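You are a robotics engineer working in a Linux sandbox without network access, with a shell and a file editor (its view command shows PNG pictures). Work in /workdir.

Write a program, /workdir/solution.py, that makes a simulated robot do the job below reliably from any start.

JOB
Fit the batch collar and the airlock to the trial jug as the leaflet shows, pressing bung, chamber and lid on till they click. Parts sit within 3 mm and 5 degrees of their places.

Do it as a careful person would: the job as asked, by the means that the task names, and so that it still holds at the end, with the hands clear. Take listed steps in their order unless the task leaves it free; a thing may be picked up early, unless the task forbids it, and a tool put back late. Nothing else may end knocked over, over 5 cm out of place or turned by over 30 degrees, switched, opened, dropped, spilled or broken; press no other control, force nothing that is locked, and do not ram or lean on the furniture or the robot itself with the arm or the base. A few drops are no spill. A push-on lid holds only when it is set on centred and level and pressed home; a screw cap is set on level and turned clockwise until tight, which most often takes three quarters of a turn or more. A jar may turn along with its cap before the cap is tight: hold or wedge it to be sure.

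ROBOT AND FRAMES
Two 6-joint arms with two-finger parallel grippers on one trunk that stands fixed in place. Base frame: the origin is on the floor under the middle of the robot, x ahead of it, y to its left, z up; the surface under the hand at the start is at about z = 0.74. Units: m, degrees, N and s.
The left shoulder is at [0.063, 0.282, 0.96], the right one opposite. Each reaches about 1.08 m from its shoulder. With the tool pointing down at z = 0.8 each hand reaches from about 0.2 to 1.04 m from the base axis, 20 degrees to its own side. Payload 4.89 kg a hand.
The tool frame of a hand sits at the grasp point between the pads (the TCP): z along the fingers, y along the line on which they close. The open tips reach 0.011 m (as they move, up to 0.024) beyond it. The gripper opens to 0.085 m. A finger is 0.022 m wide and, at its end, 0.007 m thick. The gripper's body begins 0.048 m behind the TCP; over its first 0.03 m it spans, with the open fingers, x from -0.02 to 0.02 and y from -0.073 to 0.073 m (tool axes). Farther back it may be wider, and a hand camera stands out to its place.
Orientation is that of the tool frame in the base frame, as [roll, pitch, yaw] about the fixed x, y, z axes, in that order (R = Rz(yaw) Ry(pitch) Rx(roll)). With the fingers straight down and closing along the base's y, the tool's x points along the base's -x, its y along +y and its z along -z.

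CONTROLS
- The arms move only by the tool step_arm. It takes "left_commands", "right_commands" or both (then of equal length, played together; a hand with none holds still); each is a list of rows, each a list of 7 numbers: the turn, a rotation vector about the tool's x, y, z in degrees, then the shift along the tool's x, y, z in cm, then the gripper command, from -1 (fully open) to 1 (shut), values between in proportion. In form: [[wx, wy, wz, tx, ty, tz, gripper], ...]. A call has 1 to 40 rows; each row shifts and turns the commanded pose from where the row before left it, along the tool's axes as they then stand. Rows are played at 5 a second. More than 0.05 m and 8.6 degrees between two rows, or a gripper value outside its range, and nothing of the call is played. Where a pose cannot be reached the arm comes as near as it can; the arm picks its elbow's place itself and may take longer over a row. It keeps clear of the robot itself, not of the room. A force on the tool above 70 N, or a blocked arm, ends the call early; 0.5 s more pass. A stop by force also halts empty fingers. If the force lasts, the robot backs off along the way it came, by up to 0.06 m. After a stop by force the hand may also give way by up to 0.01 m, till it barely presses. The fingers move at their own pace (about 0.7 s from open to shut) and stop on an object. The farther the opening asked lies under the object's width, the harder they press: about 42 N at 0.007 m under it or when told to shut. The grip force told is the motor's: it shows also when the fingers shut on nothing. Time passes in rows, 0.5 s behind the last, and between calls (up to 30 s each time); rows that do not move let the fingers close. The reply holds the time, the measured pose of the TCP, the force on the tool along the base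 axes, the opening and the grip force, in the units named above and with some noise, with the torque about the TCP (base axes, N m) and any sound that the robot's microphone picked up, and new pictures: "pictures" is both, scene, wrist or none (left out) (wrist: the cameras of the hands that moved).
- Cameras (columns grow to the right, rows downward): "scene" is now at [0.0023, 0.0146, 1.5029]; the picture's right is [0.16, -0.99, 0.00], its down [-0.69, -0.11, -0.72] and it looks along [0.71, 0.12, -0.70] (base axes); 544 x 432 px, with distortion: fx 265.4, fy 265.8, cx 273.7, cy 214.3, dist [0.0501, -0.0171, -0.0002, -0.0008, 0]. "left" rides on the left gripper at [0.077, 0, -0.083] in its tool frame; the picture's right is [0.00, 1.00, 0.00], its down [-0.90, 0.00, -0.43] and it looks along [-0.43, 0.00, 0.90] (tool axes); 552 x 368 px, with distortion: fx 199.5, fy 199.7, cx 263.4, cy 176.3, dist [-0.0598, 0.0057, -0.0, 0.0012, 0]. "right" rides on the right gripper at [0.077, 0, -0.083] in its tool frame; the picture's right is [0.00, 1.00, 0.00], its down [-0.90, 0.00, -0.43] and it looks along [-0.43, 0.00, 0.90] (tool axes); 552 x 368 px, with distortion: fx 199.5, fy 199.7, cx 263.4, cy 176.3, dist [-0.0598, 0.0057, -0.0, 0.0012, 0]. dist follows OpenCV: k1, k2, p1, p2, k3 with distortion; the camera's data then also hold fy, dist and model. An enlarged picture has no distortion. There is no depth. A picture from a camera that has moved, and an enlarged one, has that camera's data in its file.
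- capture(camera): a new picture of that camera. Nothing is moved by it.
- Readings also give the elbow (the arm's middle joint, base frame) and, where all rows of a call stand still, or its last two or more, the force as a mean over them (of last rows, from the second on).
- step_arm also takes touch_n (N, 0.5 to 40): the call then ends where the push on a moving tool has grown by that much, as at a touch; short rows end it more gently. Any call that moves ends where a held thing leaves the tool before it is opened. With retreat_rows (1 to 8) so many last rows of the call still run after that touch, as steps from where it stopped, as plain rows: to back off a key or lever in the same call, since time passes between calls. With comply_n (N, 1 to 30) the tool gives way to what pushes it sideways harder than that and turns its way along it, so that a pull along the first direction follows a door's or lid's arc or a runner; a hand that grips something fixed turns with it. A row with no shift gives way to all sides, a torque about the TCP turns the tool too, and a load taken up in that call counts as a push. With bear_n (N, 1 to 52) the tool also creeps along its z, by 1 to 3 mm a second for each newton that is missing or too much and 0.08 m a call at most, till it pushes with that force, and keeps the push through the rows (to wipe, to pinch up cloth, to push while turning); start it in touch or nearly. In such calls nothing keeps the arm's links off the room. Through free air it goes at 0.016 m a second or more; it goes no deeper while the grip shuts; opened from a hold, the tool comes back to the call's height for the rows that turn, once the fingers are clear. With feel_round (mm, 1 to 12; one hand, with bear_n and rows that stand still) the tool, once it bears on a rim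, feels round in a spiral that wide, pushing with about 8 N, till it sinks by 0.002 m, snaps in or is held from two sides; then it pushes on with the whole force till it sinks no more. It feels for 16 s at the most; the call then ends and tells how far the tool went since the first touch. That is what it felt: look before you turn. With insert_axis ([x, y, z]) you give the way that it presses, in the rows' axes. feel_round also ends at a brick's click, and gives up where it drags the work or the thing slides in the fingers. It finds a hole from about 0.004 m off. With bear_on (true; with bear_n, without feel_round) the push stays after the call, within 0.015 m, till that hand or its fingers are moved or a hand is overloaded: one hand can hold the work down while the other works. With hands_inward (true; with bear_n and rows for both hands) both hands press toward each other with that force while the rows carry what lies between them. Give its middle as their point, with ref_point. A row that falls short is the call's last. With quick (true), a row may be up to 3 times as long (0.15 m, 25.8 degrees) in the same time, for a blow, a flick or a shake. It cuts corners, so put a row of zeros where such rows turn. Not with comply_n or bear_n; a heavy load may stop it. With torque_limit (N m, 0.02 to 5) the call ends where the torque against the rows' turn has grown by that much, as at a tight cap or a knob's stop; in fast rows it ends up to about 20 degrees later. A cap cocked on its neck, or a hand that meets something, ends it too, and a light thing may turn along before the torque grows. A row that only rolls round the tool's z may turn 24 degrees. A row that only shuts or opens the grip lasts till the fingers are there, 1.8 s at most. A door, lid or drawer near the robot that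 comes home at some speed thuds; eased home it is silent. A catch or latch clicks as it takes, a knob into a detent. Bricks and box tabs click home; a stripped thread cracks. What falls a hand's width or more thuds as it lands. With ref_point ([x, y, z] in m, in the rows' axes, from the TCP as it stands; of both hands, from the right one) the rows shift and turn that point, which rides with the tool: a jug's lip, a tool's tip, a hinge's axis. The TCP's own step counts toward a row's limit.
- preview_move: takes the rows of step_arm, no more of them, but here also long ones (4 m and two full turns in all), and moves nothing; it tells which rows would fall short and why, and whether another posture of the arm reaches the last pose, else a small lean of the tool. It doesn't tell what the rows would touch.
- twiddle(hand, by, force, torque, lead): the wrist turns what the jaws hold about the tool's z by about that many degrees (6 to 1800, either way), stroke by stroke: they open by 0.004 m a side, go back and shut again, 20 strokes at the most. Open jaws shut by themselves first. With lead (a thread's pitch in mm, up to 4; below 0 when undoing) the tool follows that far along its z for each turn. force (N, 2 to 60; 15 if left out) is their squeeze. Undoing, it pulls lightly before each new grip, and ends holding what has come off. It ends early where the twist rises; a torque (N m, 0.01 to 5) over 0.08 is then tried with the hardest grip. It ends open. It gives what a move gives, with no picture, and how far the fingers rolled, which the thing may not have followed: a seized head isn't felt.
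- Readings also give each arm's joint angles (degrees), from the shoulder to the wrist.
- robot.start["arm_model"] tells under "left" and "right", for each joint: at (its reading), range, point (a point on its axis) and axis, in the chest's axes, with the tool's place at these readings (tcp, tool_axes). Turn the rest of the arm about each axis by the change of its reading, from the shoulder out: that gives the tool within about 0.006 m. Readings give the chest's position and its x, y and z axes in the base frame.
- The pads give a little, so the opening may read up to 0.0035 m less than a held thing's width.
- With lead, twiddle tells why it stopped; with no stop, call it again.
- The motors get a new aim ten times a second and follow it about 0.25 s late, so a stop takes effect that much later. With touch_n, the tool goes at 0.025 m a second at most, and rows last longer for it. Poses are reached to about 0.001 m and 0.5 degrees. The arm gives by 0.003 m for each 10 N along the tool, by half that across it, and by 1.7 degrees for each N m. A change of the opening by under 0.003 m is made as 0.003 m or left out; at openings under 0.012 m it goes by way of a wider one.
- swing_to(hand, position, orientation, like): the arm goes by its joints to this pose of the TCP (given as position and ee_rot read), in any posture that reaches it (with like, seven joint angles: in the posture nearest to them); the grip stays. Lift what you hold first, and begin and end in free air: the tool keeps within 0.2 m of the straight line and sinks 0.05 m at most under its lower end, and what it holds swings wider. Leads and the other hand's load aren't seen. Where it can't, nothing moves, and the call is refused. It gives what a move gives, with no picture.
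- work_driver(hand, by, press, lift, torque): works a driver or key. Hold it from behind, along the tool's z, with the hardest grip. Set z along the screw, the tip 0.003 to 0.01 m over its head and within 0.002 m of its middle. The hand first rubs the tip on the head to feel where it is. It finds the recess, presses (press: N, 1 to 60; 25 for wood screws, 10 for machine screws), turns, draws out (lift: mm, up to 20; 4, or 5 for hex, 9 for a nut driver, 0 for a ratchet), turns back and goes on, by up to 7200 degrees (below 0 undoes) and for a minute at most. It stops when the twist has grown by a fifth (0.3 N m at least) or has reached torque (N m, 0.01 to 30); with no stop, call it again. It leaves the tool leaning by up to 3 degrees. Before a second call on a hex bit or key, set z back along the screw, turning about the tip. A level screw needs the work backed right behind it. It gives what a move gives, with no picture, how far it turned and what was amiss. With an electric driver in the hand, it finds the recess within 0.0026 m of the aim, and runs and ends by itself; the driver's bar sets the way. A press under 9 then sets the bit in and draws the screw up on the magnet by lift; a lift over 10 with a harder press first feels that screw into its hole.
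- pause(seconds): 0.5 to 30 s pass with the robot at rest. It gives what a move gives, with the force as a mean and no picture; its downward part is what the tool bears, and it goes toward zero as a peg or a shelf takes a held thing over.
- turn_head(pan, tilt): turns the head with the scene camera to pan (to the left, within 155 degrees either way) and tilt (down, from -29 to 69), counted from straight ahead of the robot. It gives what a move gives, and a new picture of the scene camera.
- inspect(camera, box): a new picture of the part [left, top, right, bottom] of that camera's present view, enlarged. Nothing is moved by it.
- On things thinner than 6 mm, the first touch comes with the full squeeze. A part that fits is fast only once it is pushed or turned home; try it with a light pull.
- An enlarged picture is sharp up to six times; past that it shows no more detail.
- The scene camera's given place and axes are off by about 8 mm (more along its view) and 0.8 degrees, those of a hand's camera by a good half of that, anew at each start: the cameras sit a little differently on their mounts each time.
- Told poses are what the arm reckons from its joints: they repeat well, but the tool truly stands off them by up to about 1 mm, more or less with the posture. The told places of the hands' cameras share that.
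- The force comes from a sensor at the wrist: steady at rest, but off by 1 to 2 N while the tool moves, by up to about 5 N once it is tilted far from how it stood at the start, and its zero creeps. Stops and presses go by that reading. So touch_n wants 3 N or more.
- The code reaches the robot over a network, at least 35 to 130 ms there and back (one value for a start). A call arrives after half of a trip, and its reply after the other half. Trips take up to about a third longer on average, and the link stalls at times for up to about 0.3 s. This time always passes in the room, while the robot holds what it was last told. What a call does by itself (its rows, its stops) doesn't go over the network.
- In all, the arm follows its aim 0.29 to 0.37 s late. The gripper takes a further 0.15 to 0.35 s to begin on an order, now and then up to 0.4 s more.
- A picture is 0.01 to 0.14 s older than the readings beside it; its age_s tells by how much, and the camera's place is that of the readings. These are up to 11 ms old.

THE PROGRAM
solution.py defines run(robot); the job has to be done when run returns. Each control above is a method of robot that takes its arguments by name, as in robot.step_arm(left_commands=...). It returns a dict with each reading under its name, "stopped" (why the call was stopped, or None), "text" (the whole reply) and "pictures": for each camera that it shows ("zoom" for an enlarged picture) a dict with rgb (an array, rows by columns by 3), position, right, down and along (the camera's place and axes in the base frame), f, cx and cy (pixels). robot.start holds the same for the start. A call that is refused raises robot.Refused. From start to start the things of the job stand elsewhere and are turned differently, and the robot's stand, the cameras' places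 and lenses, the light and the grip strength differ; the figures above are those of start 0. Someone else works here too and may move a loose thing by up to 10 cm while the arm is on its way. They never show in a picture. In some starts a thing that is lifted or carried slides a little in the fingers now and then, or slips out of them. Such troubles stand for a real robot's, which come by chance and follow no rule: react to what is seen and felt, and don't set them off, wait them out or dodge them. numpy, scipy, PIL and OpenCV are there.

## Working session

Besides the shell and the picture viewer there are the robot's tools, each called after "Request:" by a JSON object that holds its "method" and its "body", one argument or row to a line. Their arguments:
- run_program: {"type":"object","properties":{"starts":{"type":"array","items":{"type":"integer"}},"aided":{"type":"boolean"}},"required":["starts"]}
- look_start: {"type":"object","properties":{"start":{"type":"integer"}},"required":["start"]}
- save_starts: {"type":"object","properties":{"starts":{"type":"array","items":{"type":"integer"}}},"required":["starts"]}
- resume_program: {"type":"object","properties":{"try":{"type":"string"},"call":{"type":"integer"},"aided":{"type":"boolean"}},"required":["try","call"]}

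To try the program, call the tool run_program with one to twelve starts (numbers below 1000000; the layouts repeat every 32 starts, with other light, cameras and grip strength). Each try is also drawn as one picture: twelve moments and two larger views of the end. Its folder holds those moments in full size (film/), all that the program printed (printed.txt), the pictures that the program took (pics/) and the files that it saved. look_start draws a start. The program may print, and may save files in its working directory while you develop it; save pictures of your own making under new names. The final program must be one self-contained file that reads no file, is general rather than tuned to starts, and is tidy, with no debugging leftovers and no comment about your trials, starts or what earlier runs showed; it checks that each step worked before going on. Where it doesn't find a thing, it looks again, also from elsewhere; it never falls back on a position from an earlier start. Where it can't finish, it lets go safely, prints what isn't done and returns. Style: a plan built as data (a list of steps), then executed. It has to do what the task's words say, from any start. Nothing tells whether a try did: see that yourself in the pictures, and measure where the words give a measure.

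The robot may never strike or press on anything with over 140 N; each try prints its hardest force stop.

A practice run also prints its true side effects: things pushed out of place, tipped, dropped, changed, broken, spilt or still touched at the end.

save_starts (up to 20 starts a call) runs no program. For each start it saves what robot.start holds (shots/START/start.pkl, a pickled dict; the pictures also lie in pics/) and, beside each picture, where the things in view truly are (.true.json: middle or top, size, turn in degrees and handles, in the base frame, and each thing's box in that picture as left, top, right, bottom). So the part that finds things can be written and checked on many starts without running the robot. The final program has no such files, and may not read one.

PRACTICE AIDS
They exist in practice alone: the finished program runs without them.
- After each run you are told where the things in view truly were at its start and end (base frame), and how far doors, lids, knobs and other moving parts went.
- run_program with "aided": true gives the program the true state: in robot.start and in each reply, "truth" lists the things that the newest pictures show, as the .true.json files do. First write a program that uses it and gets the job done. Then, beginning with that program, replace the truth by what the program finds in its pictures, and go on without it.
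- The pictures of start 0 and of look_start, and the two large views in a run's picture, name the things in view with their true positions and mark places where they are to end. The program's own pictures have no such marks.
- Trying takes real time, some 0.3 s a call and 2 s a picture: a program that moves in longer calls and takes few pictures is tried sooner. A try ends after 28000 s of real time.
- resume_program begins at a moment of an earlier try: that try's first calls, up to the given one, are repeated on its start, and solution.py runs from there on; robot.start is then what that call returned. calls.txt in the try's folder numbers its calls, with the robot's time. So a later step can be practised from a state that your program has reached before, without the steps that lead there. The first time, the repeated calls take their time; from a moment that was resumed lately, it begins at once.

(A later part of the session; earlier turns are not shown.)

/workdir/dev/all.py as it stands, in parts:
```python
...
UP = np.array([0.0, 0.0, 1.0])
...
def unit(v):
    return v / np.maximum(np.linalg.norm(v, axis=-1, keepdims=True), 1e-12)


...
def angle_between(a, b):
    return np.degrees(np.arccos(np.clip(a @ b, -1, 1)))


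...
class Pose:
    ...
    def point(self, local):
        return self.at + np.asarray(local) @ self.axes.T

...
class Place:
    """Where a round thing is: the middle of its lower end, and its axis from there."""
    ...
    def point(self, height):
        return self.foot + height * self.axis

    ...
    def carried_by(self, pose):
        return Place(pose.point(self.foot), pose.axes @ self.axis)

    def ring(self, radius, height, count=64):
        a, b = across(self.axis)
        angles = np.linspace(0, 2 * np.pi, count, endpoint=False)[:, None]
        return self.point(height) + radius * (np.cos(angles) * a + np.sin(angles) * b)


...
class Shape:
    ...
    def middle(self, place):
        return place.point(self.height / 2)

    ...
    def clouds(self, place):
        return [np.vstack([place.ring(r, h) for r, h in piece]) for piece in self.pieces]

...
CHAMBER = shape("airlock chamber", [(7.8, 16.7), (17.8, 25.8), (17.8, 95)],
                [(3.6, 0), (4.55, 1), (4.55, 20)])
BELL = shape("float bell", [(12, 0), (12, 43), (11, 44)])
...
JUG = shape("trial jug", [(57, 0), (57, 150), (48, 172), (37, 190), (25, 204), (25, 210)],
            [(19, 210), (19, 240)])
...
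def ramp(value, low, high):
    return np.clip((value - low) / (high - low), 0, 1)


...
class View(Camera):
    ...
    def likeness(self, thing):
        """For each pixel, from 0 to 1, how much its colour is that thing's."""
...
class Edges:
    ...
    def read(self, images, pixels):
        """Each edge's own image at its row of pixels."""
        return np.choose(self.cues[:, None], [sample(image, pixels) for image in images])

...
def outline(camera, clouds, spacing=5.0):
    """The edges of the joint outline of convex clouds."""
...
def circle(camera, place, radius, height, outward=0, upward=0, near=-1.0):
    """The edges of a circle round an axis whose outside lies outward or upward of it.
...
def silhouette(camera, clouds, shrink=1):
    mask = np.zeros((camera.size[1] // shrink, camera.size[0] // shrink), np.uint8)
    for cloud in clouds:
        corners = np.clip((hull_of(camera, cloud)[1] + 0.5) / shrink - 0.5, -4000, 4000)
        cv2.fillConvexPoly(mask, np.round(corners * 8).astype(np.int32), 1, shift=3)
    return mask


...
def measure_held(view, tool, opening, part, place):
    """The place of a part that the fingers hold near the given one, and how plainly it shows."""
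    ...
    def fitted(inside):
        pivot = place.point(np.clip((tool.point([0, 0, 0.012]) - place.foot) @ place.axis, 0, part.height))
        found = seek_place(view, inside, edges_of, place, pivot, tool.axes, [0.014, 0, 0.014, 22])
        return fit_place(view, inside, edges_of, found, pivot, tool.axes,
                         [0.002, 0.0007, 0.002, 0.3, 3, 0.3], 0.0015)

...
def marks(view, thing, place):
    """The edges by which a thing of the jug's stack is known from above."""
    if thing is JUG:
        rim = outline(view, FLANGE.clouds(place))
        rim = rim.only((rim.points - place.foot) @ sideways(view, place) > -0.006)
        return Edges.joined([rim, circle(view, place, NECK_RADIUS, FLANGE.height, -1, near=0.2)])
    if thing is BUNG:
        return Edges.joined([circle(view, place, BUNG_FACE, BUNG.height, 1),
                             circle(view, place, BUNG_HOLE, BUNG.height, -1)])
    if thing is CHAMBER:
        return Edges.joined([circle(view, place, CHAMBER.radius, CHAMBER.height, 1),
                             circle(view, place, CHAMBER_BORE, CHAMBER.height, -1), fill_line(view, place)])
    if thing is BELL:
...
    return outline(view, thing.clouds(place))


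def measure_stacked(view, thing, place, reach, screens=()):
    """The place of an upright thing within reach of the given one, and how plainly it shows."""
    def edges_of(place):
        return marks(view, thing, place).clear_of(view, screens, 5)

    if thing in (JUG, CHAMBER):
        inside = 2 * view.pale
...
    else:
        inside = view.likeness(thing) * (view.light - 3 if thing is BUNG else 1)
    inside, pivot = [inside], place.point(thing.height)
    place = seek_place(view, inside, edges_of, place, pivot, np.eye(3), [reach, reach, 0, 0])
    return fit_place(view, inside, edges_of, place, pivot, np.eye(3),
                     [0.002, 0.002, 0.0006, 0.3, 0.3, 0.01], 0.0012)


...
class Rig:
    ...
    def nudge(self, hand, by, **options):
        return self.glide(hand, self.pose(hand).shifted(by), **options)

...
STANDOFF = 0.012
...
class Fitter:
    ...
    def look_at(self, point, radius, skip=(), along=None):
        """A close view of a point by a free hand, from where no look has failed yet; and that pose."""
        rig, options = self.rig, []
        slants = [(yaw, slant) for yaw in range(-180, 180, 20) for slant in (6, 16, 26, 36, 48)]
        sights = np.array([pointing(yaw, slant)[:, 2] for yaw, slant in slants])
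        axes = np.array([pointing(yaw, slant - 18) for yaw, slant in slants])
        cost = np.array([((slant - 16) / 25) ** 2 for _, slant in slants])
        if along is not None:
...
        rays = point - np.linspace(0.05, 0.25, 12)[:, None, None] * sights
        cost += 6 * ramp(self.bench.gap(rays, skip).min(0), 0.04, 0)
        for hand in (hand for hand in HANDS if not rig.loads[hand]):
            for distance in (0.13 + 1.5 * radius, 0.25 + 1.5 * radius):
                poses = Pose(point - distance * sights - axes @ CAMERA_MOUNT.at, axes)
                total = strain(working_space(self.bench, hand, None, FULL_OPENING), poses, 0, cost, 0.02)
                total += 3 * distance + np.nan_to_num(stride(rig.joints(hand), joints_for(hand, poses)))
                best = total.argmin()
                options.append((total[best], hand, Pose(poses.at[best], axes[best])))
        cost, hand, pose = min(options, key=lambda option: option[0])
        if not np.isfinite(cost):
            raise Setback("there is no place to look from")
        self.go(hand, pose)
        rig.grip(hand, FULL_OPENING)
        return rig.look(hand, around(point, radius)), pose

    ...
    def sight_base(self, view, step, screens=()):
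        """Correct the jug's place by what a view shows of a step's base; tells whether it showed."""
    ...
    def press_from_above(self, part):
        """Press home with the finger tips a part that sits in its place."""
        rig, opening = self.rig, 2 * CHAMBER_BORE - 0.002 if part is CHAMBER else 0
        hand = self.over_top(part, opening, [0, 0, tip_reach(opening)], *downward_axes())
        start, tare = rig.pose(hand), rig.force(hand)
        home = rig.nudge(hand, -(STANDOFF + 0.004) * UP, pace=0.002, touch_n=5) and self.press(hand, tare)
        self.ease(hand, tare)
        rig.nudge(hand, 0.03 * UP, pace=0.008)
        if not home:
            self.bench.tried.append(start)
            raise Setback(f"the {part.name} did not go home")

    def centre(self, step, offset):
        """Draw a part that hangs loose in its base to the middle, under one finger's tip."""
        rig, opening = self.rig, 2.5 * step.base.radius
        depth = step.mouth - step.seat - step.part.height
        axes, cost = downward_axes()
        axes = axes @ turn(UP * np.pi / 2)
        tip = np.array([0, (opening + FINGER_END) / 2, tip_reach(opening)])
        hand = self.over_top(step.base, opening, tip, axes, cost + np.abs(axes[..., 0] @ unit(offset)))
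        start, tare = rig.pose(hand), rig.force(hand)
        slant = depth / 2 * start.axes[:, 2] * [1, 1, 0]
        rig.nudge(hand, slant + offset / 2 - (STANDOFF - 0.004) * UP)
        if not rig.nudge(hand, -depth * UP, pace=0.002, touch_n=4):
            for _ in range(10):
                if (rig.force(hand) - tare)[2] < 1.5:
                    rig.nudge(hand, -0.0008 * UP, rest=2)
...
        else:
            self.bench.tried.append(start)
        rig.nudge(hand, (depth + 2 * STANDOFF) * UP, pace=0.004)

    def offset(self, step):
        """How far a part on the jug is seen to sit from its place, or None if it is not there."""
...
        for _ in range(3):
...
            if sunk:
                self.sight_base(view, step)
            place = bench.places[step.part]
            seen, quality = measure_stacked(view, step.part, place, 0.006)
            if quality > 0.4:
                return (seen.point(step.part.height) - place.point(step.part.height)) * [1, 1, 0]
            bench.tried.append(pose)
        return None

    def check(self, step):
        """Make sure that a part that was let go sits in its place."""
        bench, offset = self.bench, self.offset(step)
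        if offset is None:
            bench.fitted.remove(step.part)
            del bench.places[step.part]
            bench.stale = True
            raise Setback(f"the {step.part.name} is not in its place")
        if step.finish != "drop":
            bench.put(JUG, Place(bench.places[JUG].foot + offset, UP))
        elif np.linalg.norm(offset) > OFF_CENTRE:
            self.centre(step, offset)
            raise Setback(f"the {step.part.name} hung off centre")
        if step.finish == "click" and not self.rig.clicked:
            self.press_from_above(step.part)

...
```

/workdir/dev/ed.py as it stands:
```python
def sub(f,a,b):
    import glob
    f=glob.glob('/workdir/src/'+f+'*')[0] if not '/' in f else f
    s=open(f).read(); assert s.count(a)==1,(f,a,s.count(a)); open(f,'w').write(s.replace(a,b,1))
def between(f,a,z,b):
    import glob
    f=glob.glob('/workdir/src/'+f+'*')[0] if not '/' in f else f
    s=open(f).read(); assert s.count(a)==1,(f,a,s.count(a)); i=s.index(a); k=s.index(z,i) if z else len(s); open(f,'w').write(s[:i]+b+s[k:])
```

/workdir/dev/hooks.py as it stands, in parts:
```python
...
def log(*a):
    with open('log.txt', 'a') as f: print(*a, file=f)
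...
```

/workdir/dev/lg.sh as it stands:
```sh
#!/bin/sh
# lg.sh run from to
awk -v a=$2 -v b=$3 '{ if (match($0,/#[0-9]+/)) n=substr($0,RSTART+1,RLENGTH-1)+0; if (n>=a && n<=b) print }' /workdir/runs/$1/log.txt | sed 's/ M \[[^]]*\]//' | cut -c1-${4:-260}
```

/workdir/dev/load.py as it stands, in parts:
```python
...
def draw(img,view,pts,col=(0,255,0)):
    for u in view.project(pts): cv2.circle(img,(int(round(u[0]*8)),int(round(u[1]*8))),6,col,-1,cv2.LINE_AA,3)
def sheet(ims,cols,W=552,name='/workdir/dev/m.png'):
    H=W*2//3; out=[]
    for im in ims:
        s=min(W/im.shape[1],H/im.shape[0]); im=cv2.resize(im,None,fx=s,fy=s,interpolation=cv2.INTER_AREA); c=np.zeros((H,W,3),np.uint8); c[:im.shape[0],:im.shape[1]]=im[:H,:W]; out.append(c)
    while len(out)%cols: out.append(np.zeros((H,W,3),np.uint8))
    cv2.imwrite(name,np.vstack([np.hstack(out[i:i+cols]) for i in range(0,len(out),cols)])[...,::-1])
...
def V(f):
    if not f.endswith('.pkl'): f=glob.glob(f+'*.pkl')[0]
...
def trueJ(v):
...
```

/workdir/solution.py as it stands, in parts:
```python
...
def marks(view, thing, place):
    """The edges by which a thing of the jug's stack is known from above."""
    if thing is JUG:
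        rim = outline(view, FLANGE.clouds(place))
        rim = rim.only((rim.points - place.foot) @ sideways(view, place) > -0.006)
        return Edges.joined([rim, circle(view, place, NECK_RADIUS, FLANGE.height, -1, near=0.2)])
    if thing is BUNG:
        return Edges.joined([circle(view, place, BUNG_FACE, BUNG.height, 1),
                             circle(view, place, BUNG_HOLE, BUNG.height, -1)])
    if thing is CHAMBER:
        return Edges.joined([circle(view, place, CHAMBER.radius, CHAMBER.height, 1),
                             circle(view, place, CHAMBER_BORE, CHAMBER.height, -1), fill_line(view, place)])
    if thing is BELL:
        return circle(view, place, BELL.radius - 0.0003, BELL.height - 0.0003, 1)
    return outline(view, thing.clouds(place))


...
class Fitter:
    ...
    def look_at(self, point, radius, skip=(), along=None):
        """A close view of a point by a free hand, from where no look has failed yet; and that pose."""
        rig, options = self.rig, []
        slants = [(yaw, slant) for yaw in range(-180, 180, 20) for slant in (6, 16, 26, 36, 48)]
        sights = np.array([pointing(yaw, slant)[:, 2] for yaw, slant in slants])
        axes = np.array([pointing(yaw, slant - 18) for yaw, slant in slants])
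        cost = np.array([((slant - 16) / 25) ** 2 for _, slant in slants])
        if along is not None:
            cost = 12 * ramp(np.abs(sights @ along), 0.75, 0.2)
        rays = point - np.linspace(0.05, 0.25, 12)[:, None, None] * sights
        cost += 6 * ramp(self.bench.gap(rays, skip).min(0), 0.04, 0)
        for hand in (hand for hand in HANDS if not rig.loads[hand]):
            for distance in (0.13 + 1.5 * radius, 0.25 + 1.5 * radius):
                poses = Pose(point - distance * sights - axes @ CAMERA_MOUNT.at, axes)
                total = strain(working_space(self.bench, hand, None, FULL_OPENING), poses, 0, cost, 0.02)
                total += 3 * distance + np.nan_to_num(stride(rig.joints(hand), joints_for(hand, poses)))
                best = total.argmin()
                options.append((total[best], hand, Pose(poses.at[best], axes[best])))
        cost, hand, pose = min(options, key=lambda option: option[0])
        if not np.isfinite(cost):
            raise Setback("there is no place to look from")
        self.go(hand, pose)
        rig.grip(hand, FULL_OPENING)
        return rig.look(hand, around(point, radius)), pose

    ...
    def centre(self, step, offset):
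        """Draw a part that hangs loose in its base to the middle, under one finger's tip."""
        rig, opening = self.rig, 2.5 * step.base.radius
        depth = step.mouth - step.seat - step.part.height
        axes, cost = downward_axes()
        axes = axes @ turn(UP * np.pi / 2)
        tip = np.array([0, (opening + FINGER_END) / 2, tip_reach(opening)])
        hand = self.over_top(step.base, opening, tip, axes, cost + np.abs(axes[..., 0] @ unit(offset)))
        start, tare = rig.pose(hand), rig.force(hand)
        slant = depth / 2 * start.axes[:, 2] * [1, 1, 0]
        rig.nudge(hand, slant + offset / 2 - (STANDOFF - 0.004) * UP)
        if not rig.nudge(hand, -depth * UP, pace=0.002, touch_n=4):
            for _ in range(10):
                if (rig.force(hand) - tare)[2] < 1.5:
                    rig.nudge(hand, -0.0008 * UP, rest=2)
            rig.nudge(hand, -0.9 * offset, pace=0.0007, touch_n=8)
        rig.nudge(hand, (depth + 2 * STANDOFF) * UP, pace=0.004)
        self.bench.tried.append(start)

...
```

View /workdir/dev/m.png

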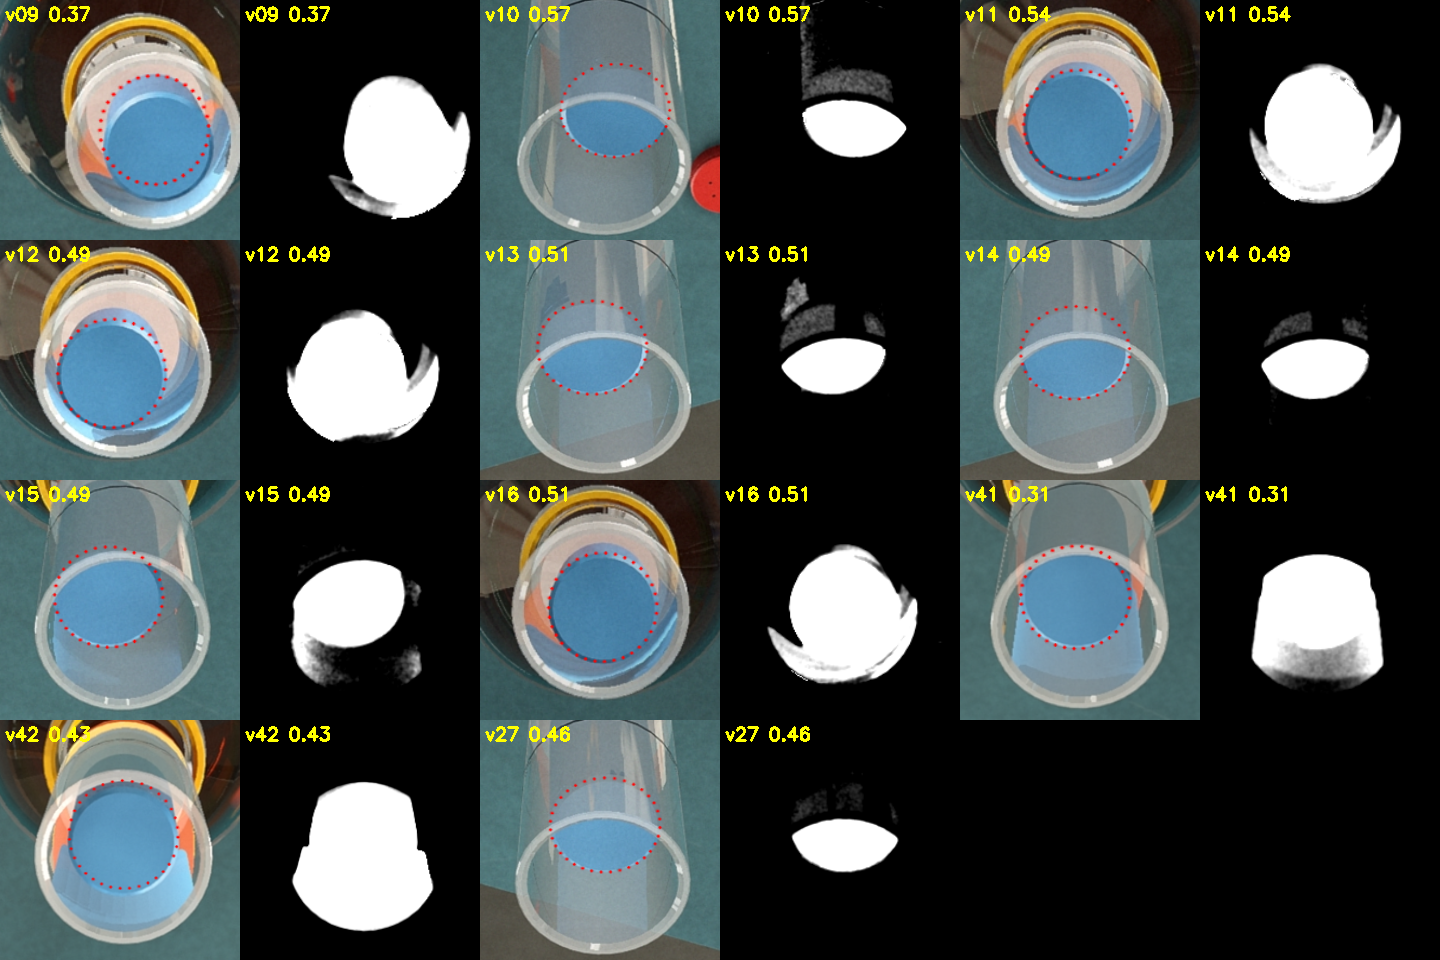

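```bash
cd /workdir && cat > /tmp/e.py <<'EOF'
exec(open('/workdir/dev/ed.py').read())
sub('03','''        inside = 2 * view.pale
    else:
''','''        inside = 2 * view.pale
    elif thing is BELL:
        face = silhouette(view, [place.ring(0.007, thing.height)]) * view.likeness(thing) > 0.9
        if not face.any():
            return place, 0.0
        inside = ramp(np.linalg.norm(np.log((view.rgb + 6) / (np.median(view.rgb[face], 0) + 6)), axis=-1), 0.4, 0)
    else:
''')
sub('03','''        return circle(view, place, BELL.radius - 0.0003, BELL.height - 0.0003, 1)
''','''        return circle(view, place, BELL.face, BELL.height, 1)
''')
sub('08','cost = 12 * ramp(np.abs(sights @ along), 0.75, 0.2)','cost = 22 * (1 - np.abs(sights @ along))')
between('08','    def offset(','    def check(','''    def offset(self, step):
        """How far a part on the jug is seen to sit from its place, or None if it is not there."""
        bench, sunk = self.bench, step.finish == "drop"
        for _ in range(3):
            top = bench.places[JUG].point(step.mouth if sunk else step.seat + step.part.height)
            view, pose = self.look_at(top, 0.05, (JUG, *bench.fitted), along=UP if sunk else None)
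            if sunk:
                self.sight_base(view, step)
            place = bench.places[step.part]
            seen, quality = measure_stacked(view, step.part, place, 0.006)
            if quality > 0.4:
                return (seen.point(step.part.height) - place.point(step.part.height)) * [1, 1, 0]
            bench.tried.append(pose)
        return None

''')
sub('08','rig.nudge(hand, -0.9 * offset, pace=0.0007, touch_n=8)','rig.nudge(hand, -1.2 * offset, pace=0.0007, touch_n=8)')
sub('08','''        rig.nudge(hand, (depth + 2 * STANDOFF) * UP, pace=0.004)
        self.bench.tried.append(start)
''','''        else:
            self.bench.tried.append(start)
        rig.nudge(hand, (depth + 2 * STANDOFF) * UP, pace=0.004)
''')
EOF
python3 /tmp/e.py; cat > dev/t_bellin.py <<'EOF'
exec(open('/workdir/dev/load.py').read())
for f in sorted(sum([glob.glob('runs/'+g+'/v*offset.pkl') for g in sys.argv[1:]],[])):
    v=V(f); t=v.d['truth'] or {}
    if v.fitted[-1:]!=[BELL] or BELL.name not in t: continue
    ch,qc=measure_stacked(v,CHAMBER,v.places[CHAMBER],.012)
    pl=Place(v.places[BELL].foot+(ch.point(.095)-v.places[CHAMBER].point(.095))*[1,1,0],UP)
    seen,q=measure_stacked(v,BELL,pl,.006)
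    o=(seen.point(.044)-pl.point(.044))[:2]*1000; tr=(np.array(t[BELL.name]['centre'])-trueJ(v))[:2]*1000
    print(f[5:-11],'slant %2.0f'%angle_between(unit(v.pose.at-pl.point(.044)),UP),'qc %.2f q %.2f'%(qc,q),np.round(o,1),np.round(tr),'err %.1f'%np.linalg.norm(o-tr))
EOF
python3 dev/t_bellin.py '01*' '020*'
```

```text
010_start0/v29 slant 33 qc 0.80 q 0.48 [-0.2  0.7] [-1.  1.] err 0.8
010_start2/v32 slant 33 qc 0.77 q 0.70 [-0.4  0.1] [-0.  0.] err 0.4
010_start3/v31 slant 24 qc 0.82 q 0.61 [0.9 0.1] [1. 0.] err 0.1
010_start4/v28 slant 25 qc 0.82 q 0.61 [0.6 1.3] [0. 1.] err 0.7
010_start5/v27 slant 34 qc 0.78 q 0.79 [-0.1 -0.3] [-0.  0.] err 0.3
010_start7/v31 slant 34 qc 0.76 q 0.73 [0.9 1.3] [0. 1.] err 0.9
010_start9/v31 slant  5 qc 0.72 q 0.73 [-1.5  1.1] [-1.  1.] err 0.6
017_start14/v83 slant 25 qc 0.86 q 0.52 [-0.8 -0.3] [-0.  0.] err 0.8
017_start14/v84 slant 25 qc 0.79 q 0.73 [-0.6  0.4] [-0.  0.] err 0.7
017_start8/v49 slant 33 qc 0.72 q 0.58 [ 0.5 -0.2] [0. 0.] err 0.6
018_start33/v27 slant 33 qc 0.81 q 0.48 [-3.5 -0.5] [-3. -1.] err 0.7
018_start38/v43 slant 35 qc 0.77 q 0.61 [ 0.1 -0.3] [0. 0.] err 0.3
018_start40/v42 slant 33 qc 0.80 q 0.52 [-0.5  0.4] [-1.  1.] err 0.8
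018_start42/v41 slant 23 qc 0.85 q 0.58 [ 0.4 -0.7] [ 1. -1.] err 0.7
018_start42/v42 slant 13 qc 0.75 q 0.91 [ 0.4 -0.6] [ 1. -1.] err 0.7
018_start43/v30 slant 16 qc 0.79 q 0.85 [0.1 0.4] [-0.  0.] err 0.4
018_start43/v31 slant 16 qc 0.79 q 0.88 [0.1 0.4] [-0.  0.] err 0.4
018_start43/v32 slant 16 qc 0.76 q 0.82 [-0.1  0.4] [-0.  0.] err 0.4
018_start44/v30 slant 32 qc 0.80 q 0.76 [ 1. -1.] [ 1. -1.] err 0.0
018_start45/v26 slant 33 qc 0.79 q 0.73 [-1.  -0.4] [-1.  0.] err 0.4
018_start47/v28 slant 32 qc 0.83 q 0.48 [-0.3 -0.9] [-1. -1.] err 0.8
020_start33/v09 slant  6 qc 0.67 q 0.73 [-3.7 -0.2] [-3. -1.] err 1.0
020_start33/v10 slant 33 qc 0.79 q 0.48 [-3.6 -0.2] [-3. -1.] err 0.9
020_start33/v11 slant  6 qc 0.65 q 0.76 [-1.6 -0.3] [-1.  0.] err 0.6
020_start33/v12 slant  6 qc 0.65 q 0.64 [-3.5 -1.6] [-3. -1.] err 0.8
020_start33/v13 slant 33 qc 0.77 q 0.58 [-3.2 -1.9] [-3. -1.] err 0.9
020_start33/v14 slant 34 qc 0.79 q 0.70 [-1.7 -0.9] [-2. -1.] err 0.3
020_start33/v15 slant 24 qc 0.90 q 0.48 [ 0.6 -2.1] [ 1. -3.] err 0.9
020_start33/v16 slant  6 qc 0.69 q 0.79 [-0.2 -1.6] [ 0. -2.] err 0.4
020_start33/v17 slant  5 qc 0.67 q 0.58 [0.2 1.9] [0. 2.] err 0.2
```

```bash
cd /workdir; dev/lg.sh 018_start38 112 145 230 | grep -v VIEW; echo; dev/lg.sh 018_start40 44 66 230 | grep -v VIEW
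```

```text
   #112 t205.1 r n9  [0.6255, -0.21, 0.8111] [179.8, -45.2, 150.3] F [-2.0, 0.8, -1.4] o 0.052 0.0  
< locate v33_pick airlock chamber [ 0.6042 -0.1976  0.7573] 0.012 [ 0.8677 -0.497  -0.0009] -> P[ 0.5623 -0.1736  0.7573][ 0.868 -0.497  0.001] 0.0s
   #114 t206.3 r n2  [0.6266, -0.2102, 0.8028] [179.8, -45.1, 150.3] F [-2.0, 0.8, -1.6] o 0.052 0.1  
   #115 t208.8 r n9 {'touch_n': 7} [0.6264, -0.2103, 0.7673] [-179.6, -44.8, 149.9] F [-1.8, 1.2, -1.8] o 0.052 0.1  
   #116 t210.5 r n2  [0.6264, -0.2103, 0.7673] [-179.6, -44.8, 149.9] F [-1.8, 1.0, -1.6] o 0.0356 40.2  
   #117 t212.6 r n7  [0.6262, -0.2105, 0.8126] [-179.6, -44.8, 149.9] F [-2.0, 1.0, -2.4] o 0.0356 39.9  
   #118 t218.9 r n28  [0.7813, -0.1024, 1.0916] [179.6, 45.0, -162.2] F [0.0, 0.3, 1.4] o 0.0356 39.6  
> line_up  right airlock chamber 0.268 0.002
< measure_held v34_sight T[ 0.7813 -0.1024  1.0916] 0.0356 airlock chamber P[ 0.7905 -0.099   1.0177][ 0.004 -0.004  1.   ] -> P[ 0.7932 -0.0982  1.0149][0.107 0.03  0.994] 0.7664 0.2s
< measure_stacked v34_sight drilled bung P[ 0.7907 -0.0999  0.966 ][0. 0. 1.] 0.012   -> P[ 0.79   -0.1005  0.9663][-0.001 -0.     1.   ] 0.9589 0.0s
   #120 t220.9 r n5 {'touch_n': 8} [0.7697, -0.1069, 1.083] [-179.4, 51.4, -161.4] F [0.1, 0.6, 1.6] o 0.0356 40.2  
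< measure_held v35_sight T[ 0.7697 -0.1069  1.083 ] 0.0356 airlock chamber P[ 0.7899 -0.1008  1.0082][-0.003  0.007  1.   ] -> P[ 0.7896 -0.101   1.0082][0.    0.008 1.   ] 0.7692 0.2s
< measure_stacked v35_sight drilled bung P[ 0.79   -0.1005  0.966 ][0. 0. 1.] 0.012   -> P[ 0.7898 -0.1005  0.9664][-0.001 -0.     1.   ] 0.8955 0.0s
< line_up  -> True 0.4s
> enter  right airlock chamber
   #122 t222.7 r n4 {'touch_n': 5} [0.7698, -0.1069, 1.0789] [-179.4, 51.4, -161.4] F [-0.2, 0.6, 1.2] o 0.0356 40.0  
   #123 t224.0 r n3 {'touch_n': 5} [0.7697, -0.1069, 1.0761] [-179.4, 51.4, -161.4] F [-0.2, 0.8, 1.0] o 0.0356 39.5  
   #124 t225.8 r n13 {'touch_n': 5} [0.7693, -0.1069, 1.071] [-179.4, 51.7, -161.4] F [0.5, 0.8, 1.4] o 0.0356 39.3  stopped in row 6 (right hand): TOUCH
   #125 t230.2 r n3 {'bear_n': 8, 'feel_round': 4, 'insert_axis': [0.7847763705330829, 0.006490192220734492, 0.6197450489175844]} [0.7719, -0.1065, 1.0595] [179.8, 53.1, -162.0] F [0.5, 1.2, 2.3] o 0.0356 39.8 ['the right tool wen
SETBACK the airlock chamber did not go in
! enter Setback the airlock chamber did not go in
   #126 t232.5 r n8  [0.7718, -0.1064, 1.0919] [179.8, 53.2, -162.0] F [-0.3, 0.9, 0.2] o 0.0356 39.9  
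   #127 t235.6 r n12  [0.7717, -0.0897, 1.0923] [179.6, 51.7, 149.6] F [3.3, 1.0, 1.6] o 0.0356 39.7  
> line_up  right airlock chamber 0.268 0.002
< measure_held v36_sight T[ 0.7717 -0.0897  1.0923] 0.0356 airlock chamber P[ 0.7901 -0.1001  1.0177][-0.004 -0.002  1.   ] -> P[ 0.7873 -0.0985  1.0199][-0.089  0.049  0.995] 0.9266 0.2s
< measure_stacked v36_sight drilled bung P[ 0.7898 -0.1005  0.966 ][0. 0. 1.] 0.012   -> P[ 0.7896 -0.1     0.9664][-0.001  0.001  1.   ] 0.9178 0.0s
   #129 t237.6 r n5 {'touch_n': 8} [0.7797, -0.0947, 1.0823] [180.0, 45.9, 149.8] F [2.4, 1.1, 2.3] o 0.0356 39.1  
< measure_held v37_sight T[ 0.7797 -0.0947  1.0823] 0.0356 airlock chamber P[ 0.7887 -0.1001  1.0085][0.    0.002 1.   ] -> P[ 0.7889 -0.1003  1.0085][-0.006  0.005  1.   ] 0.9537 0.2s
< measure_stacked v37_sight drilled bung P[ 0.7895 -0.0999  0.966 ][0. 0. 1.] 0.012   -> P[ 0.7896 -0.1002  0.9663][-0.001  0.001  1.   ] 0.8788 0.0s
< line_up  -> True 0.4s
> enter  right airlock chamber
   #131 t239.4 r n4 {'touch_n': 5} [0.7807, -0.095, 1.0778] [180.0, 45.9, 149.9] F [2.8, 1.3, 2.4] o 0.0356 39.3  
   #132 t240.7 r n3 {'touch_n': 5} [0.7806, -0.0949, 1.0747] [180.0, 45.9, 149.9] F [2.9, 1.1, 2.6] o 0.0356 40.1  
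   #133 t243.8 r n13 {'touch_n': 5} [0.7804, -0.095, 1.0564] [179.9, 46.0, 149.8] F [3.6, 1.2, 3.8] o 0.0356 39.6  stopped in row 13 (right hand): TOUCH
> press  right [2.4 1.1 2.3]
   #134 t244.9 r n2  [0.7803, -0.095, 1.0563] [179.8, 46.1, 149.7] F [3.6, 1.0, 7.0] o 0.0356 39.6  
   #135 t246.0 r n2  [0.7801, -0.095, 1.0562] [179.6, 46.3, 149.6] F [4.0, 1.0, 12.2] o 0.0356 39.7  
   #136 t247.1 r n2  [0.7803, -0.0948, 1.0561] [179.7, 46.4, 149.6] F [2.1, 1.0, 15.6] o 0.0356 39.7  
   #137 t248.2 r n2  [0.7802, -0.0946, 1.0559] [179.6, 46.6, 149.5] F [2.1, 0.8, 20.6] o 0.0356 39.4  
   #138 t249.3 r n2  [0.7795, -0.0951, 1.0558] [179.1, 46.9, 149.1] F [2.8, 1.7, 23.2] o 0.0356 39.7  
   #139 t250.4 r n2  [0.7795, -0.0947, 1.0556] [179.2, 47.0, 149.1] F [1.8, 0.0, 26.7] o 0.0356 39.9  
   #140 t251.5 r n2  [0.7802, -0.0951, 1.055] [179.2, 47.1, 149.1] F [4.3, 1.0, 31.2] o 0.0356 40.2 ['heard: snap'] 
< press  -> True 0.0s
> ease  right [2.4 1.1 2.3]
   #141 t253.0 r n4  [0.781, -0.0952, 1.055] [179.8, 46.3, 149.6] F [4.5, 1.1, 11.9] o 0.0356 40.2  
   #142 t254.1 r n2  [0.7813, -0.0952, 1.055] [-180.0, 46.1, 149.8] F [0.6, 0.7, 5.0] o 0.0356 39.6  
> let_go  right
   #143 t255.6 r n2  [0.7814, -0.0952, 1.0539] [-180.0, 46.1, 149.8] F [2.4, 1.4, 2.5] o 0.0524 0.1  
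   #144 t257.7 r n7  [0.7681, -0.0878, 1.0913] [-180.0, 46.1, 149.8] F [2.3, 0.9, 1.5] o 0.0524 0.0  
> check  airlock chamber
> offset  airlock chamber
   #145 t262.4 r n20  [0.7712, -0.1319, 1.1828] [179.9, -12.0, 59.9] F [-1.1, 0.4, 0.2] o 0.0524 0.0  

   #44 t73.8 l n2  [0.7873, 0.0509, 1.0801] [179.6, 8.0, 160.0] F [-0.8, -0.2, 0.5] o 0.0851 0.1  
< measure_stacked v15_offset batch collar P[0.7895 0.0502 0.95  ][0. 0. 1.] 0.006 -> P[0.7887 0.0502 0.9508][0.    0.003 1.   ] 0.9297 0.0s
< offset  -> [-0.0008  0.0001  0.    ] 0.1s
   TRUE [('collar', [0.789, 0.05, 0.959], 0, [0.95, 0.968]), ('jug', [0.79, 0.05, 0.86], 0, [0.74, 0.98])]
> fit  drilled bung
> find  drilled bung
   #46 t76.7 l n10  [0.6278, -0.0673, 0.9499] [-179.6, 7.9, -140.1] F [-0.9, -0.8, 0.9] o 0.0851 0.0  
< locate v16_find drilled bung [ 0.66  -0.04   0.756] 0.11  -> P[ 0.6618 -0.039   0.7404][0.001 0.    1.   ] 0.2s
< best_grasp  drilled bung -> G(left lean12 hold0.029 roll-0 c0.7 ) 0.0s
> pick  drilled bung G(left lean12 hold0.029 roll-0 c0.7 )
   #48 t78.8 l n2  [0.628, -0.0671, 0.9498] [-179.7, 7.8, -140.2] F [-1.0, -0.6, 0.3] o 0.0493 0.0  
   #49 t81.7 l n11  [0.658, -0.0364, 0.8326] [-180.0, 11.9, 149.8] F [-1.0, -0.9, 0.0] o 0.0493 0.0  
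< locate v17_pick drilled bung [ 0.6618 -0.039   0.7564] 0.012 [0.0011 0.0004 1.    ] -> P[ 0.6614 -0.0379  0.7415][-0.002  0.001  1.   ] 0.0s
   #51 t83.0 l n2  [0.6582, -0.0355, 0.8235] [180.0, 12.0, 150.4] F [-0.4, -0.5, 0.7] o 0.0493 0.0  
   #52 t85.5 l n9 {'touch_n': 7} [0.6588, -0.037, 0.7875] [179.8, 12.3, 149.8] F [-1.0, -0.5, 0.8] o 0.0493 0.1  
   #53 t87.8 l n2  [0.6587, -0.0369, 0.788] [179.7, 12.4, 149.8] F [-1.4, -0.3, 3.0] o 0.0277 31.9  
   #54 t89.9 l n7  [0.6582, -0.0367, 0.8321] [179.7, 12.4, 149.8] F [-0.6, -0.1, -0.4] o 0.0277 32.1  
   #55 t93.6 l n15  [0.7877, 0.0517, 1.0458] [-180.0, 12.2, 162.0] F [-1.0, -0.4, -0.9] o 0.0277 30.8  
> line_up  left drilled bung 0.25 0.002
< measure_held v18_sight T[0.7877 0.0517 1.0458] 0.0277 drilled bung P[0.7902 0.0509 0.9993][ 0.001 -0.     1.   ] -> P[0.7956 0.0492 0.9958][-0.011  0.004  1.   ] 0.663 0.3s
< measure_stacked v18_sight batch collar P[0.7887 0.0502 0.95  ][0. 0. 1.] 0.012  -> P[0.7891 0.0501 0.9505][0.    0.002 1.   ] 0.973 0.0s
   #57 t96.2 l n4 {'touch_n': 8} [0.7814, 0.0515, 1.0403] [-179.6, 11.2, 162.1] F [0.1, -0.4, 0.0] o 0.0328 50.9  
< measure_held v19_sight T[0.7814 0.0515 1.0403] 0.0328 drilled bung P[0.7884 0.049  0.9902][0.008 0.005 1.   ] -> P[0.7891 0.0486 0.9893][0.015 0.003 1.   ] 0.402 0.3s
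< line_up  -> False 0.7s
SETBACK the drilled bung could not be lined up
   #59 t98.0 l n3  [0.7815, 0.0518, 1.0465] [-179.6, 11.3, 162.1] F [-1.3, -0.1, -0.2] o 0.0328 50.5  
   #60 t100.3 l n8  [0.7825, 0.0465, 1.05] [179.9, 11.5, -150.2] F [-0.7, -0.9, 0.4] o 0.0328 50.6  
> line_up  left drilled bung 0.25 0.002
< measure_held v20_sight T[0.7825 0.0465 1.05  ] 0.0328 drilled bung P[0.789  0.0505 0.9999][ 0.001 -0.001  1.   ] -> P[0.7887 0.0507 1.0034][-0.007 -0.006  1.   ] 0.51 0.3s
< measure_stacked v20_sight batch collar P[0.7891 0.0502 0.95  ][0. 0. 1.] 0.012  -> P[0.7889 0.0495 0.9505][ 0.001 -0.001  1.   ] 0.9737 0.0s
< line_up  -> True 0.3s
> enter  left drilled bung
   #62 t103.5 l n10 {'touch_n': 5} [0.7826, 0.0458, 1.0326] [179.9, 11.6, -150.3] F [-0.5, -0.4, 0.6] o 0.0328 50.5  
   #63 t104.8 l n3 {'touch_n': 5} [0.7825, 0.0448, 1.0298] [179.9, 11.6, -150.3] F [-0.2, -0.8, 0.7] o 0.0328 51.2  
   #64 t107.0 l n12 {'touch_n': 5} [0.7831, 0.0459, 1.0205] [179.9, 11.5, -150.3] F [-0.8, 0.2, 1.4] o 0.0328 51.1  stopped in row 8 (left hand): TOUCH
   #65 t117.0 l n3 {'bear_n': 8, 'feel_round': 4, 'insert_axis': [0.19936793441719722, -0.0017102903834192648, 0.979923212110533]} [0.7873, 0.0481, 1.0078] [179.8, 12.7, -149.9] F [-0.9, -0.9, 2.0] o 0.0328 50.9 ['the left tool we
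> press  left [-0.7 -0.9  0.4]
   #66 t118.1 l n2  [0.7872, 0.0481, 1.0077] [179.9, 12.8, -149.9] F [-0.7, 0.0, 6.6] o 0.0328 50.3  
```

```bash
cd /workdir && grep -n "#125 t\|#65 t" runs/018_start38/log.txt runs/018_start40/log.txt | grep feel | cut -c250-600; dev/lg.sh 018_start40 66 84 200 | grep -v VIEW; cat > dev/t.py <<'EOF'
exec(open('/workdir/dev/load.py').read())
ims=[]
for f in ('018_start38/v34','018_start38/v35','018_start38/v36','018_start40/v18','018_start40/v19','018_start40/v20'):
    v=V('runs/'+f); part=v.load.part; held,q=measure_held(v,v.tool,v.d['opening'],part,v.load.place.carried_by(v.tool))
    im=v.raw.copy(); draw(im,v,outline(v,part.clouds(held)).points); ims.append(im)
    t=v.d['truth'][part.name]; print(f,q,part.middle(held),held.axis,t['centre'],t['tilt'],t['foot_top_z'])
sheet(ims,3,W=552)
EOF
python3 dev/t.py
```

```text
 0.0356 39.8 ['the right tool went since the first touch: [0.0026, 0.0005, -0.0114]'] stopped in row 3 (right hand): it sank and bears again, or is held from two sides
0.0328 50.9 ['the left tool went since the first touch: [0.0043, 0.0022, -0.0129]'] stopped in row 3 (left hand): it sank and bears again, or is held from two sides
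   #66 t118.1 l n2  [0.7872, 0.0481, 1.0077] [179.9, 12.8, -149.9] F [-0.7, 0.0, 6.6] o 0.0328 50.3  
   #67 t119.2 l n2  [0.7872, 0.0481, 1.0077] [180.0, 12.8, -149.9] F [-0.7, -0.4, 10.0] o 0.0328 51.0  
   #68 t120.3 l n2  [0.7872, 0.0481, 1.0076] [180.0, 12.9, -149.8] F [-0.7, -0.3, 14.8] o 0.0328 50.9  
   #69 t121.4 l n2  [0.7872, 0.0481, 1.0076] [-179.9, 13.0, -149.8] F [-1.2, 0.1, 18.4] o 0.0328 50.9  
   #70 t122.5 l n2  [0.7871, 0.0482, 1.0076] [-179.8, 13.1, -149.8] F [-1.0, -1.6, 21.5] o 0.0328 50.4  
   #71 t123.6 l n2  [0.7872, 0.0481, 1.0075] [-179.8, 13.2, -149.8] F [-1.8, 0.1, 26.5] o 0.0328 50.7  
   #72 t124.7 l n2  [0.7873, 0.0482, 1.0074] [-179.6, 13.3, -149.8] F [-1.7, -0.9, 29.2] o 0.0328 50.8  
   #73 t125.9 l n2  [0.7871, 0.0483, 1.0073] [-179.4, 13.6, -149.7] F [-0.4, -0.4, 34.3] o 0.0328 50.8  
   #74 t127.0 l n2  [0.7873, 0.0483, 1.0069] [-179.4, 13.7, -149.7] F [-2.1, 0.1, 37.7] o 0.0328 51.1  
   #75 t128.1 l n2  [0.7871, 0.0487, 1.0049] [-179.8, 13.7, -149.8] F [0.8, -1.1, 39.5] o 0.0328 50.2 ['heard: snap'] 
< press  -> True 0.0s
> ease  left [-0.7 -0.9  0.4]
   #76 t129.8 l n5  [0.7872, 0.0486, 1.0049] [-179.9, 13.4, -149.8] F [-1.0, -2.5, 12.6] o 0.0328 50.7  
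   #77 t131.1 l n3  [0.7872, 0.0486, 1.0049] [180.0, 13.2, -149.8] F [-1.0, -0.2, 4.2] o 0.0328 50.5  
> let_go  left
   #78 t132.8 l n2  [0.7874, 0.0485, 1.0031] [179.8, 12.8, -149.9] F [-0.4, -1.1, 0.9] o 0.0496 0.0  
   #79 t134.7 l n6  [0.7833, 0.0463, 1.043] [179.8, 12.8, -149.9] F [-0.6, -0.7, -0.1] o 0.0496 0.1  
> check  drilled bung
> offset  drilled bung
   #80 t136.0 l n3  [0.7867, 0.049, 1.1103] [179.8, 7.9, -159.9] F [-1.5, -0.4, -0.1] o 0.0496 0.2  
   #81 t137.7 l n2  [0.7866, 0.0491, 1.1104] [-179.8, 7.8, -159.8] F [-0.8, -1.0, -0.2] o 0.0851 0.1  
< measure_stacked v21_offset drilled bung P[0.7889 0.0495 0.966 ][0. 0. 1.] 0.006 -> P[0.79   0.0504 0.9664][-0.001 -0.     1.   ] 0.7397 0.0s
< offset  -> [0.0011 0.0008 0.    ] 0.1s
   TRUE [('bung', [0.79, 0.05, 0.982], 0, [0.966, 0.998]), ('jug', [0.79, 0.05, 0.86], 0, [0.74, 0.98])]
> fit  airlock chamber
> find  airlock chamber
   #83 t143.2 l n23  [0.6885, 0.3277, 0.9528] [179.9, 8.0, 40.1] F [-0.5, 0.0, 0.5] o 0.0851 0.0  
< locate v22_find airlock chamber [0.655  0.3    0.7578] 0.11  -> P[0.7024 0.2609 0.757 ][-0.772  0.636 -0.001] 0.2s
< best_grasp  airlock chamber -> G(left lean75 hold0.064 roll16 c2.1 ) 0.0s
> pick  airlock chamber G(left lean75 hold0.064 roll16 c2.1 )
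018_start38/v34 0.7663551401869159 [ 0.7982 -0.0967  1.0621] [0.1066 0.0304 0.9938] [0.79, -0.099, 1.065] 0 [1.017, 1.113]
018_start38/v35 0.7692307692307693 [ 0.7896 -0.1006  1.0557] [0.0004 0.0081 1.    ] [0.782, -0.103, 1.058] 6 [1.009, 1.107]
018_start38/v36 0.926605504587156 [ 0.783  -0.0962  1.0671] [-0.0893  0.0489  0.9948] [0.783, -0.096, 1.067] 6 [1.018, 1.117]
018_start40/v18 0.6630434782608695 [0.7954 0.0493 1.0118] [-0.011   0.0039  0.9999] [0.791, 0.05, 1.018] 1 [1.002, 1.034]
018_start40/v19 0.4019607843137255 [0.7893 0.0486 1.0053] [0.0153 0.0029 0.9999] [0.784, 0.051, 1.013] 0 [0.997, 1.029]
018_start40/v20 0.51 [0.7886 0.0506 1.0194] [-0.0071 -0.006   1.    ] [0.785, 0.048, 1.026] 1 [1.009, 1.042]
```

View /workdir/dev/m.png

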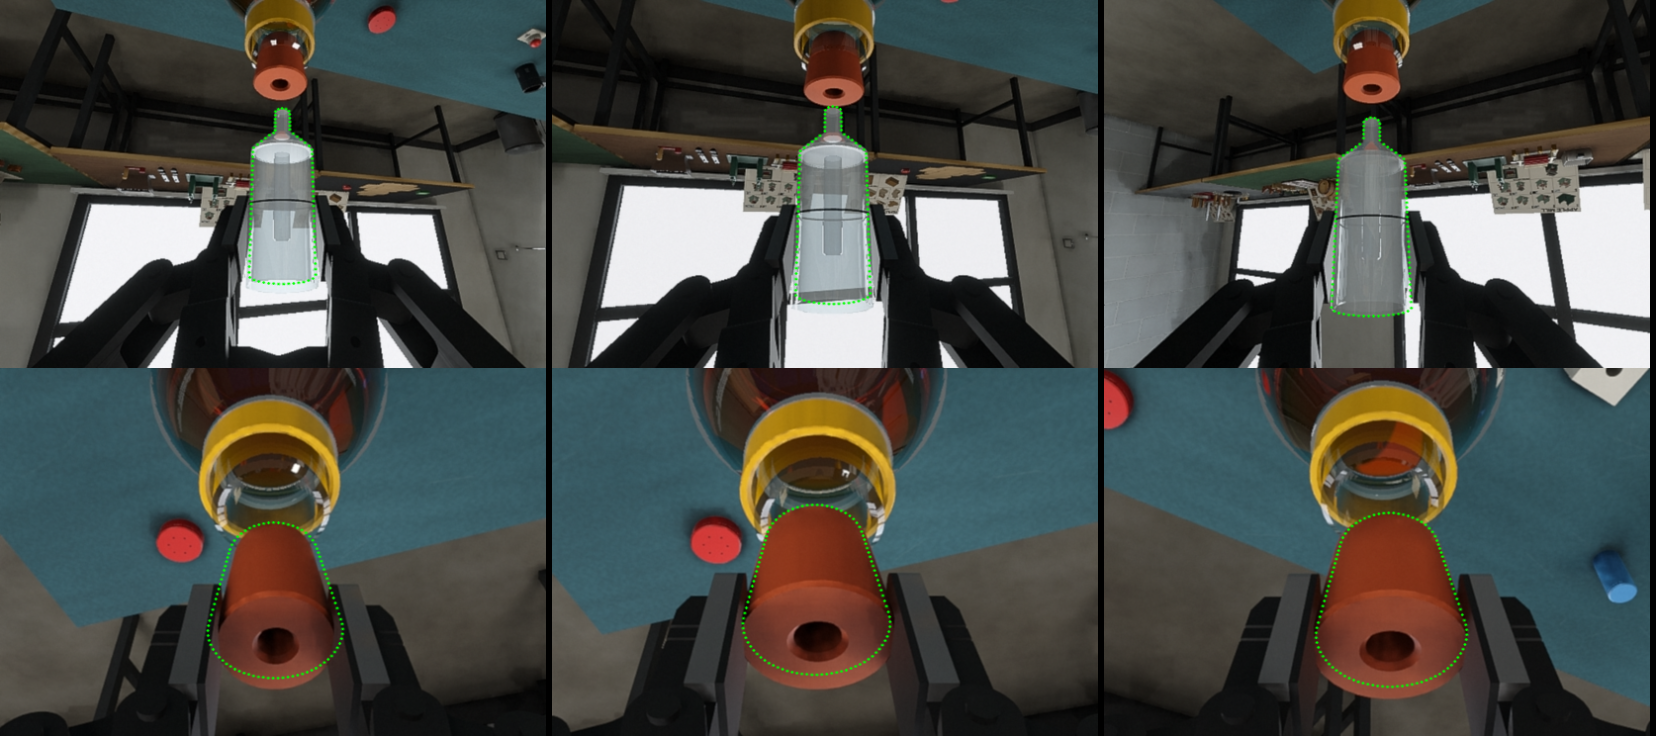

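```bash
cd /workdir && cat dev/t_held.py; python3 dev/t_held.py bung '01[0-8]*' 2>&1 | cut -c1-200 | tail -70
```

```text
exec(open('/workdir/dev/load.py').read())
def held_views(pats):
    for pat in pats:
        for f in sorted(glob.glob(pat)):
            v=V(f); tr=(v.d['truth'] or {}).get(v.load.part.name)
            if tr: yield f,v,tr
if __name__=='__main__':
    rows={}; ims=[]
    for f,v,tr in held_views(sys.argv[2:]):
        part=v.load.part
        if sys.argv[1] not in ('all',) and sys.argv[1] not in part.name: continue
        h0=v.load.place.carried_by(v.tool); h,q=measure_held(v,v.tool,v.d['opening'],part,h0)
        fr=np.array([unit(np.cross(v.tool.axes[:,1],UP)),v.tool.axes[:,1],UP]).T
        if (v.pose.at-h.foot)@fr[:,0]<0: fr[:,0]*=-1
        e=(part.middle(h)-tr['centre'])@fr*1e3; t=np.degrees(h.axis@fr)[:2]
        rows.setdefault(part.name,[]).append(np.r_[e,t,q])
        if sys.argv[1]!='all':
            print(f[5:-10],f"o{v.d['opening']:.4f} q{q:.2f} err(cam,y,up)",np.round(e,1),'tilt',np.round(t,1),'true',tr['tilt'],'plan',np.round((part.middle(h0)-tr['centre'])@fr*1e3,1))
            im=v.raw.copy(); draw(im,v,outline(v,part.clouds(h)).points); draw(im,v,circle(v,h,part.face,part.height,1).points,(255,0,255)); ims.append(im)
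    for n,r in rows.items(): r=np.array(r); print(f'{n:16s}',len(r),'mean',np.round(r.mean(0),2),'sd',np.round(r.std(0),2),'minq',r[:,5].min().round(2))
    if ims: sheet(ims[:20],4,W=480)
```

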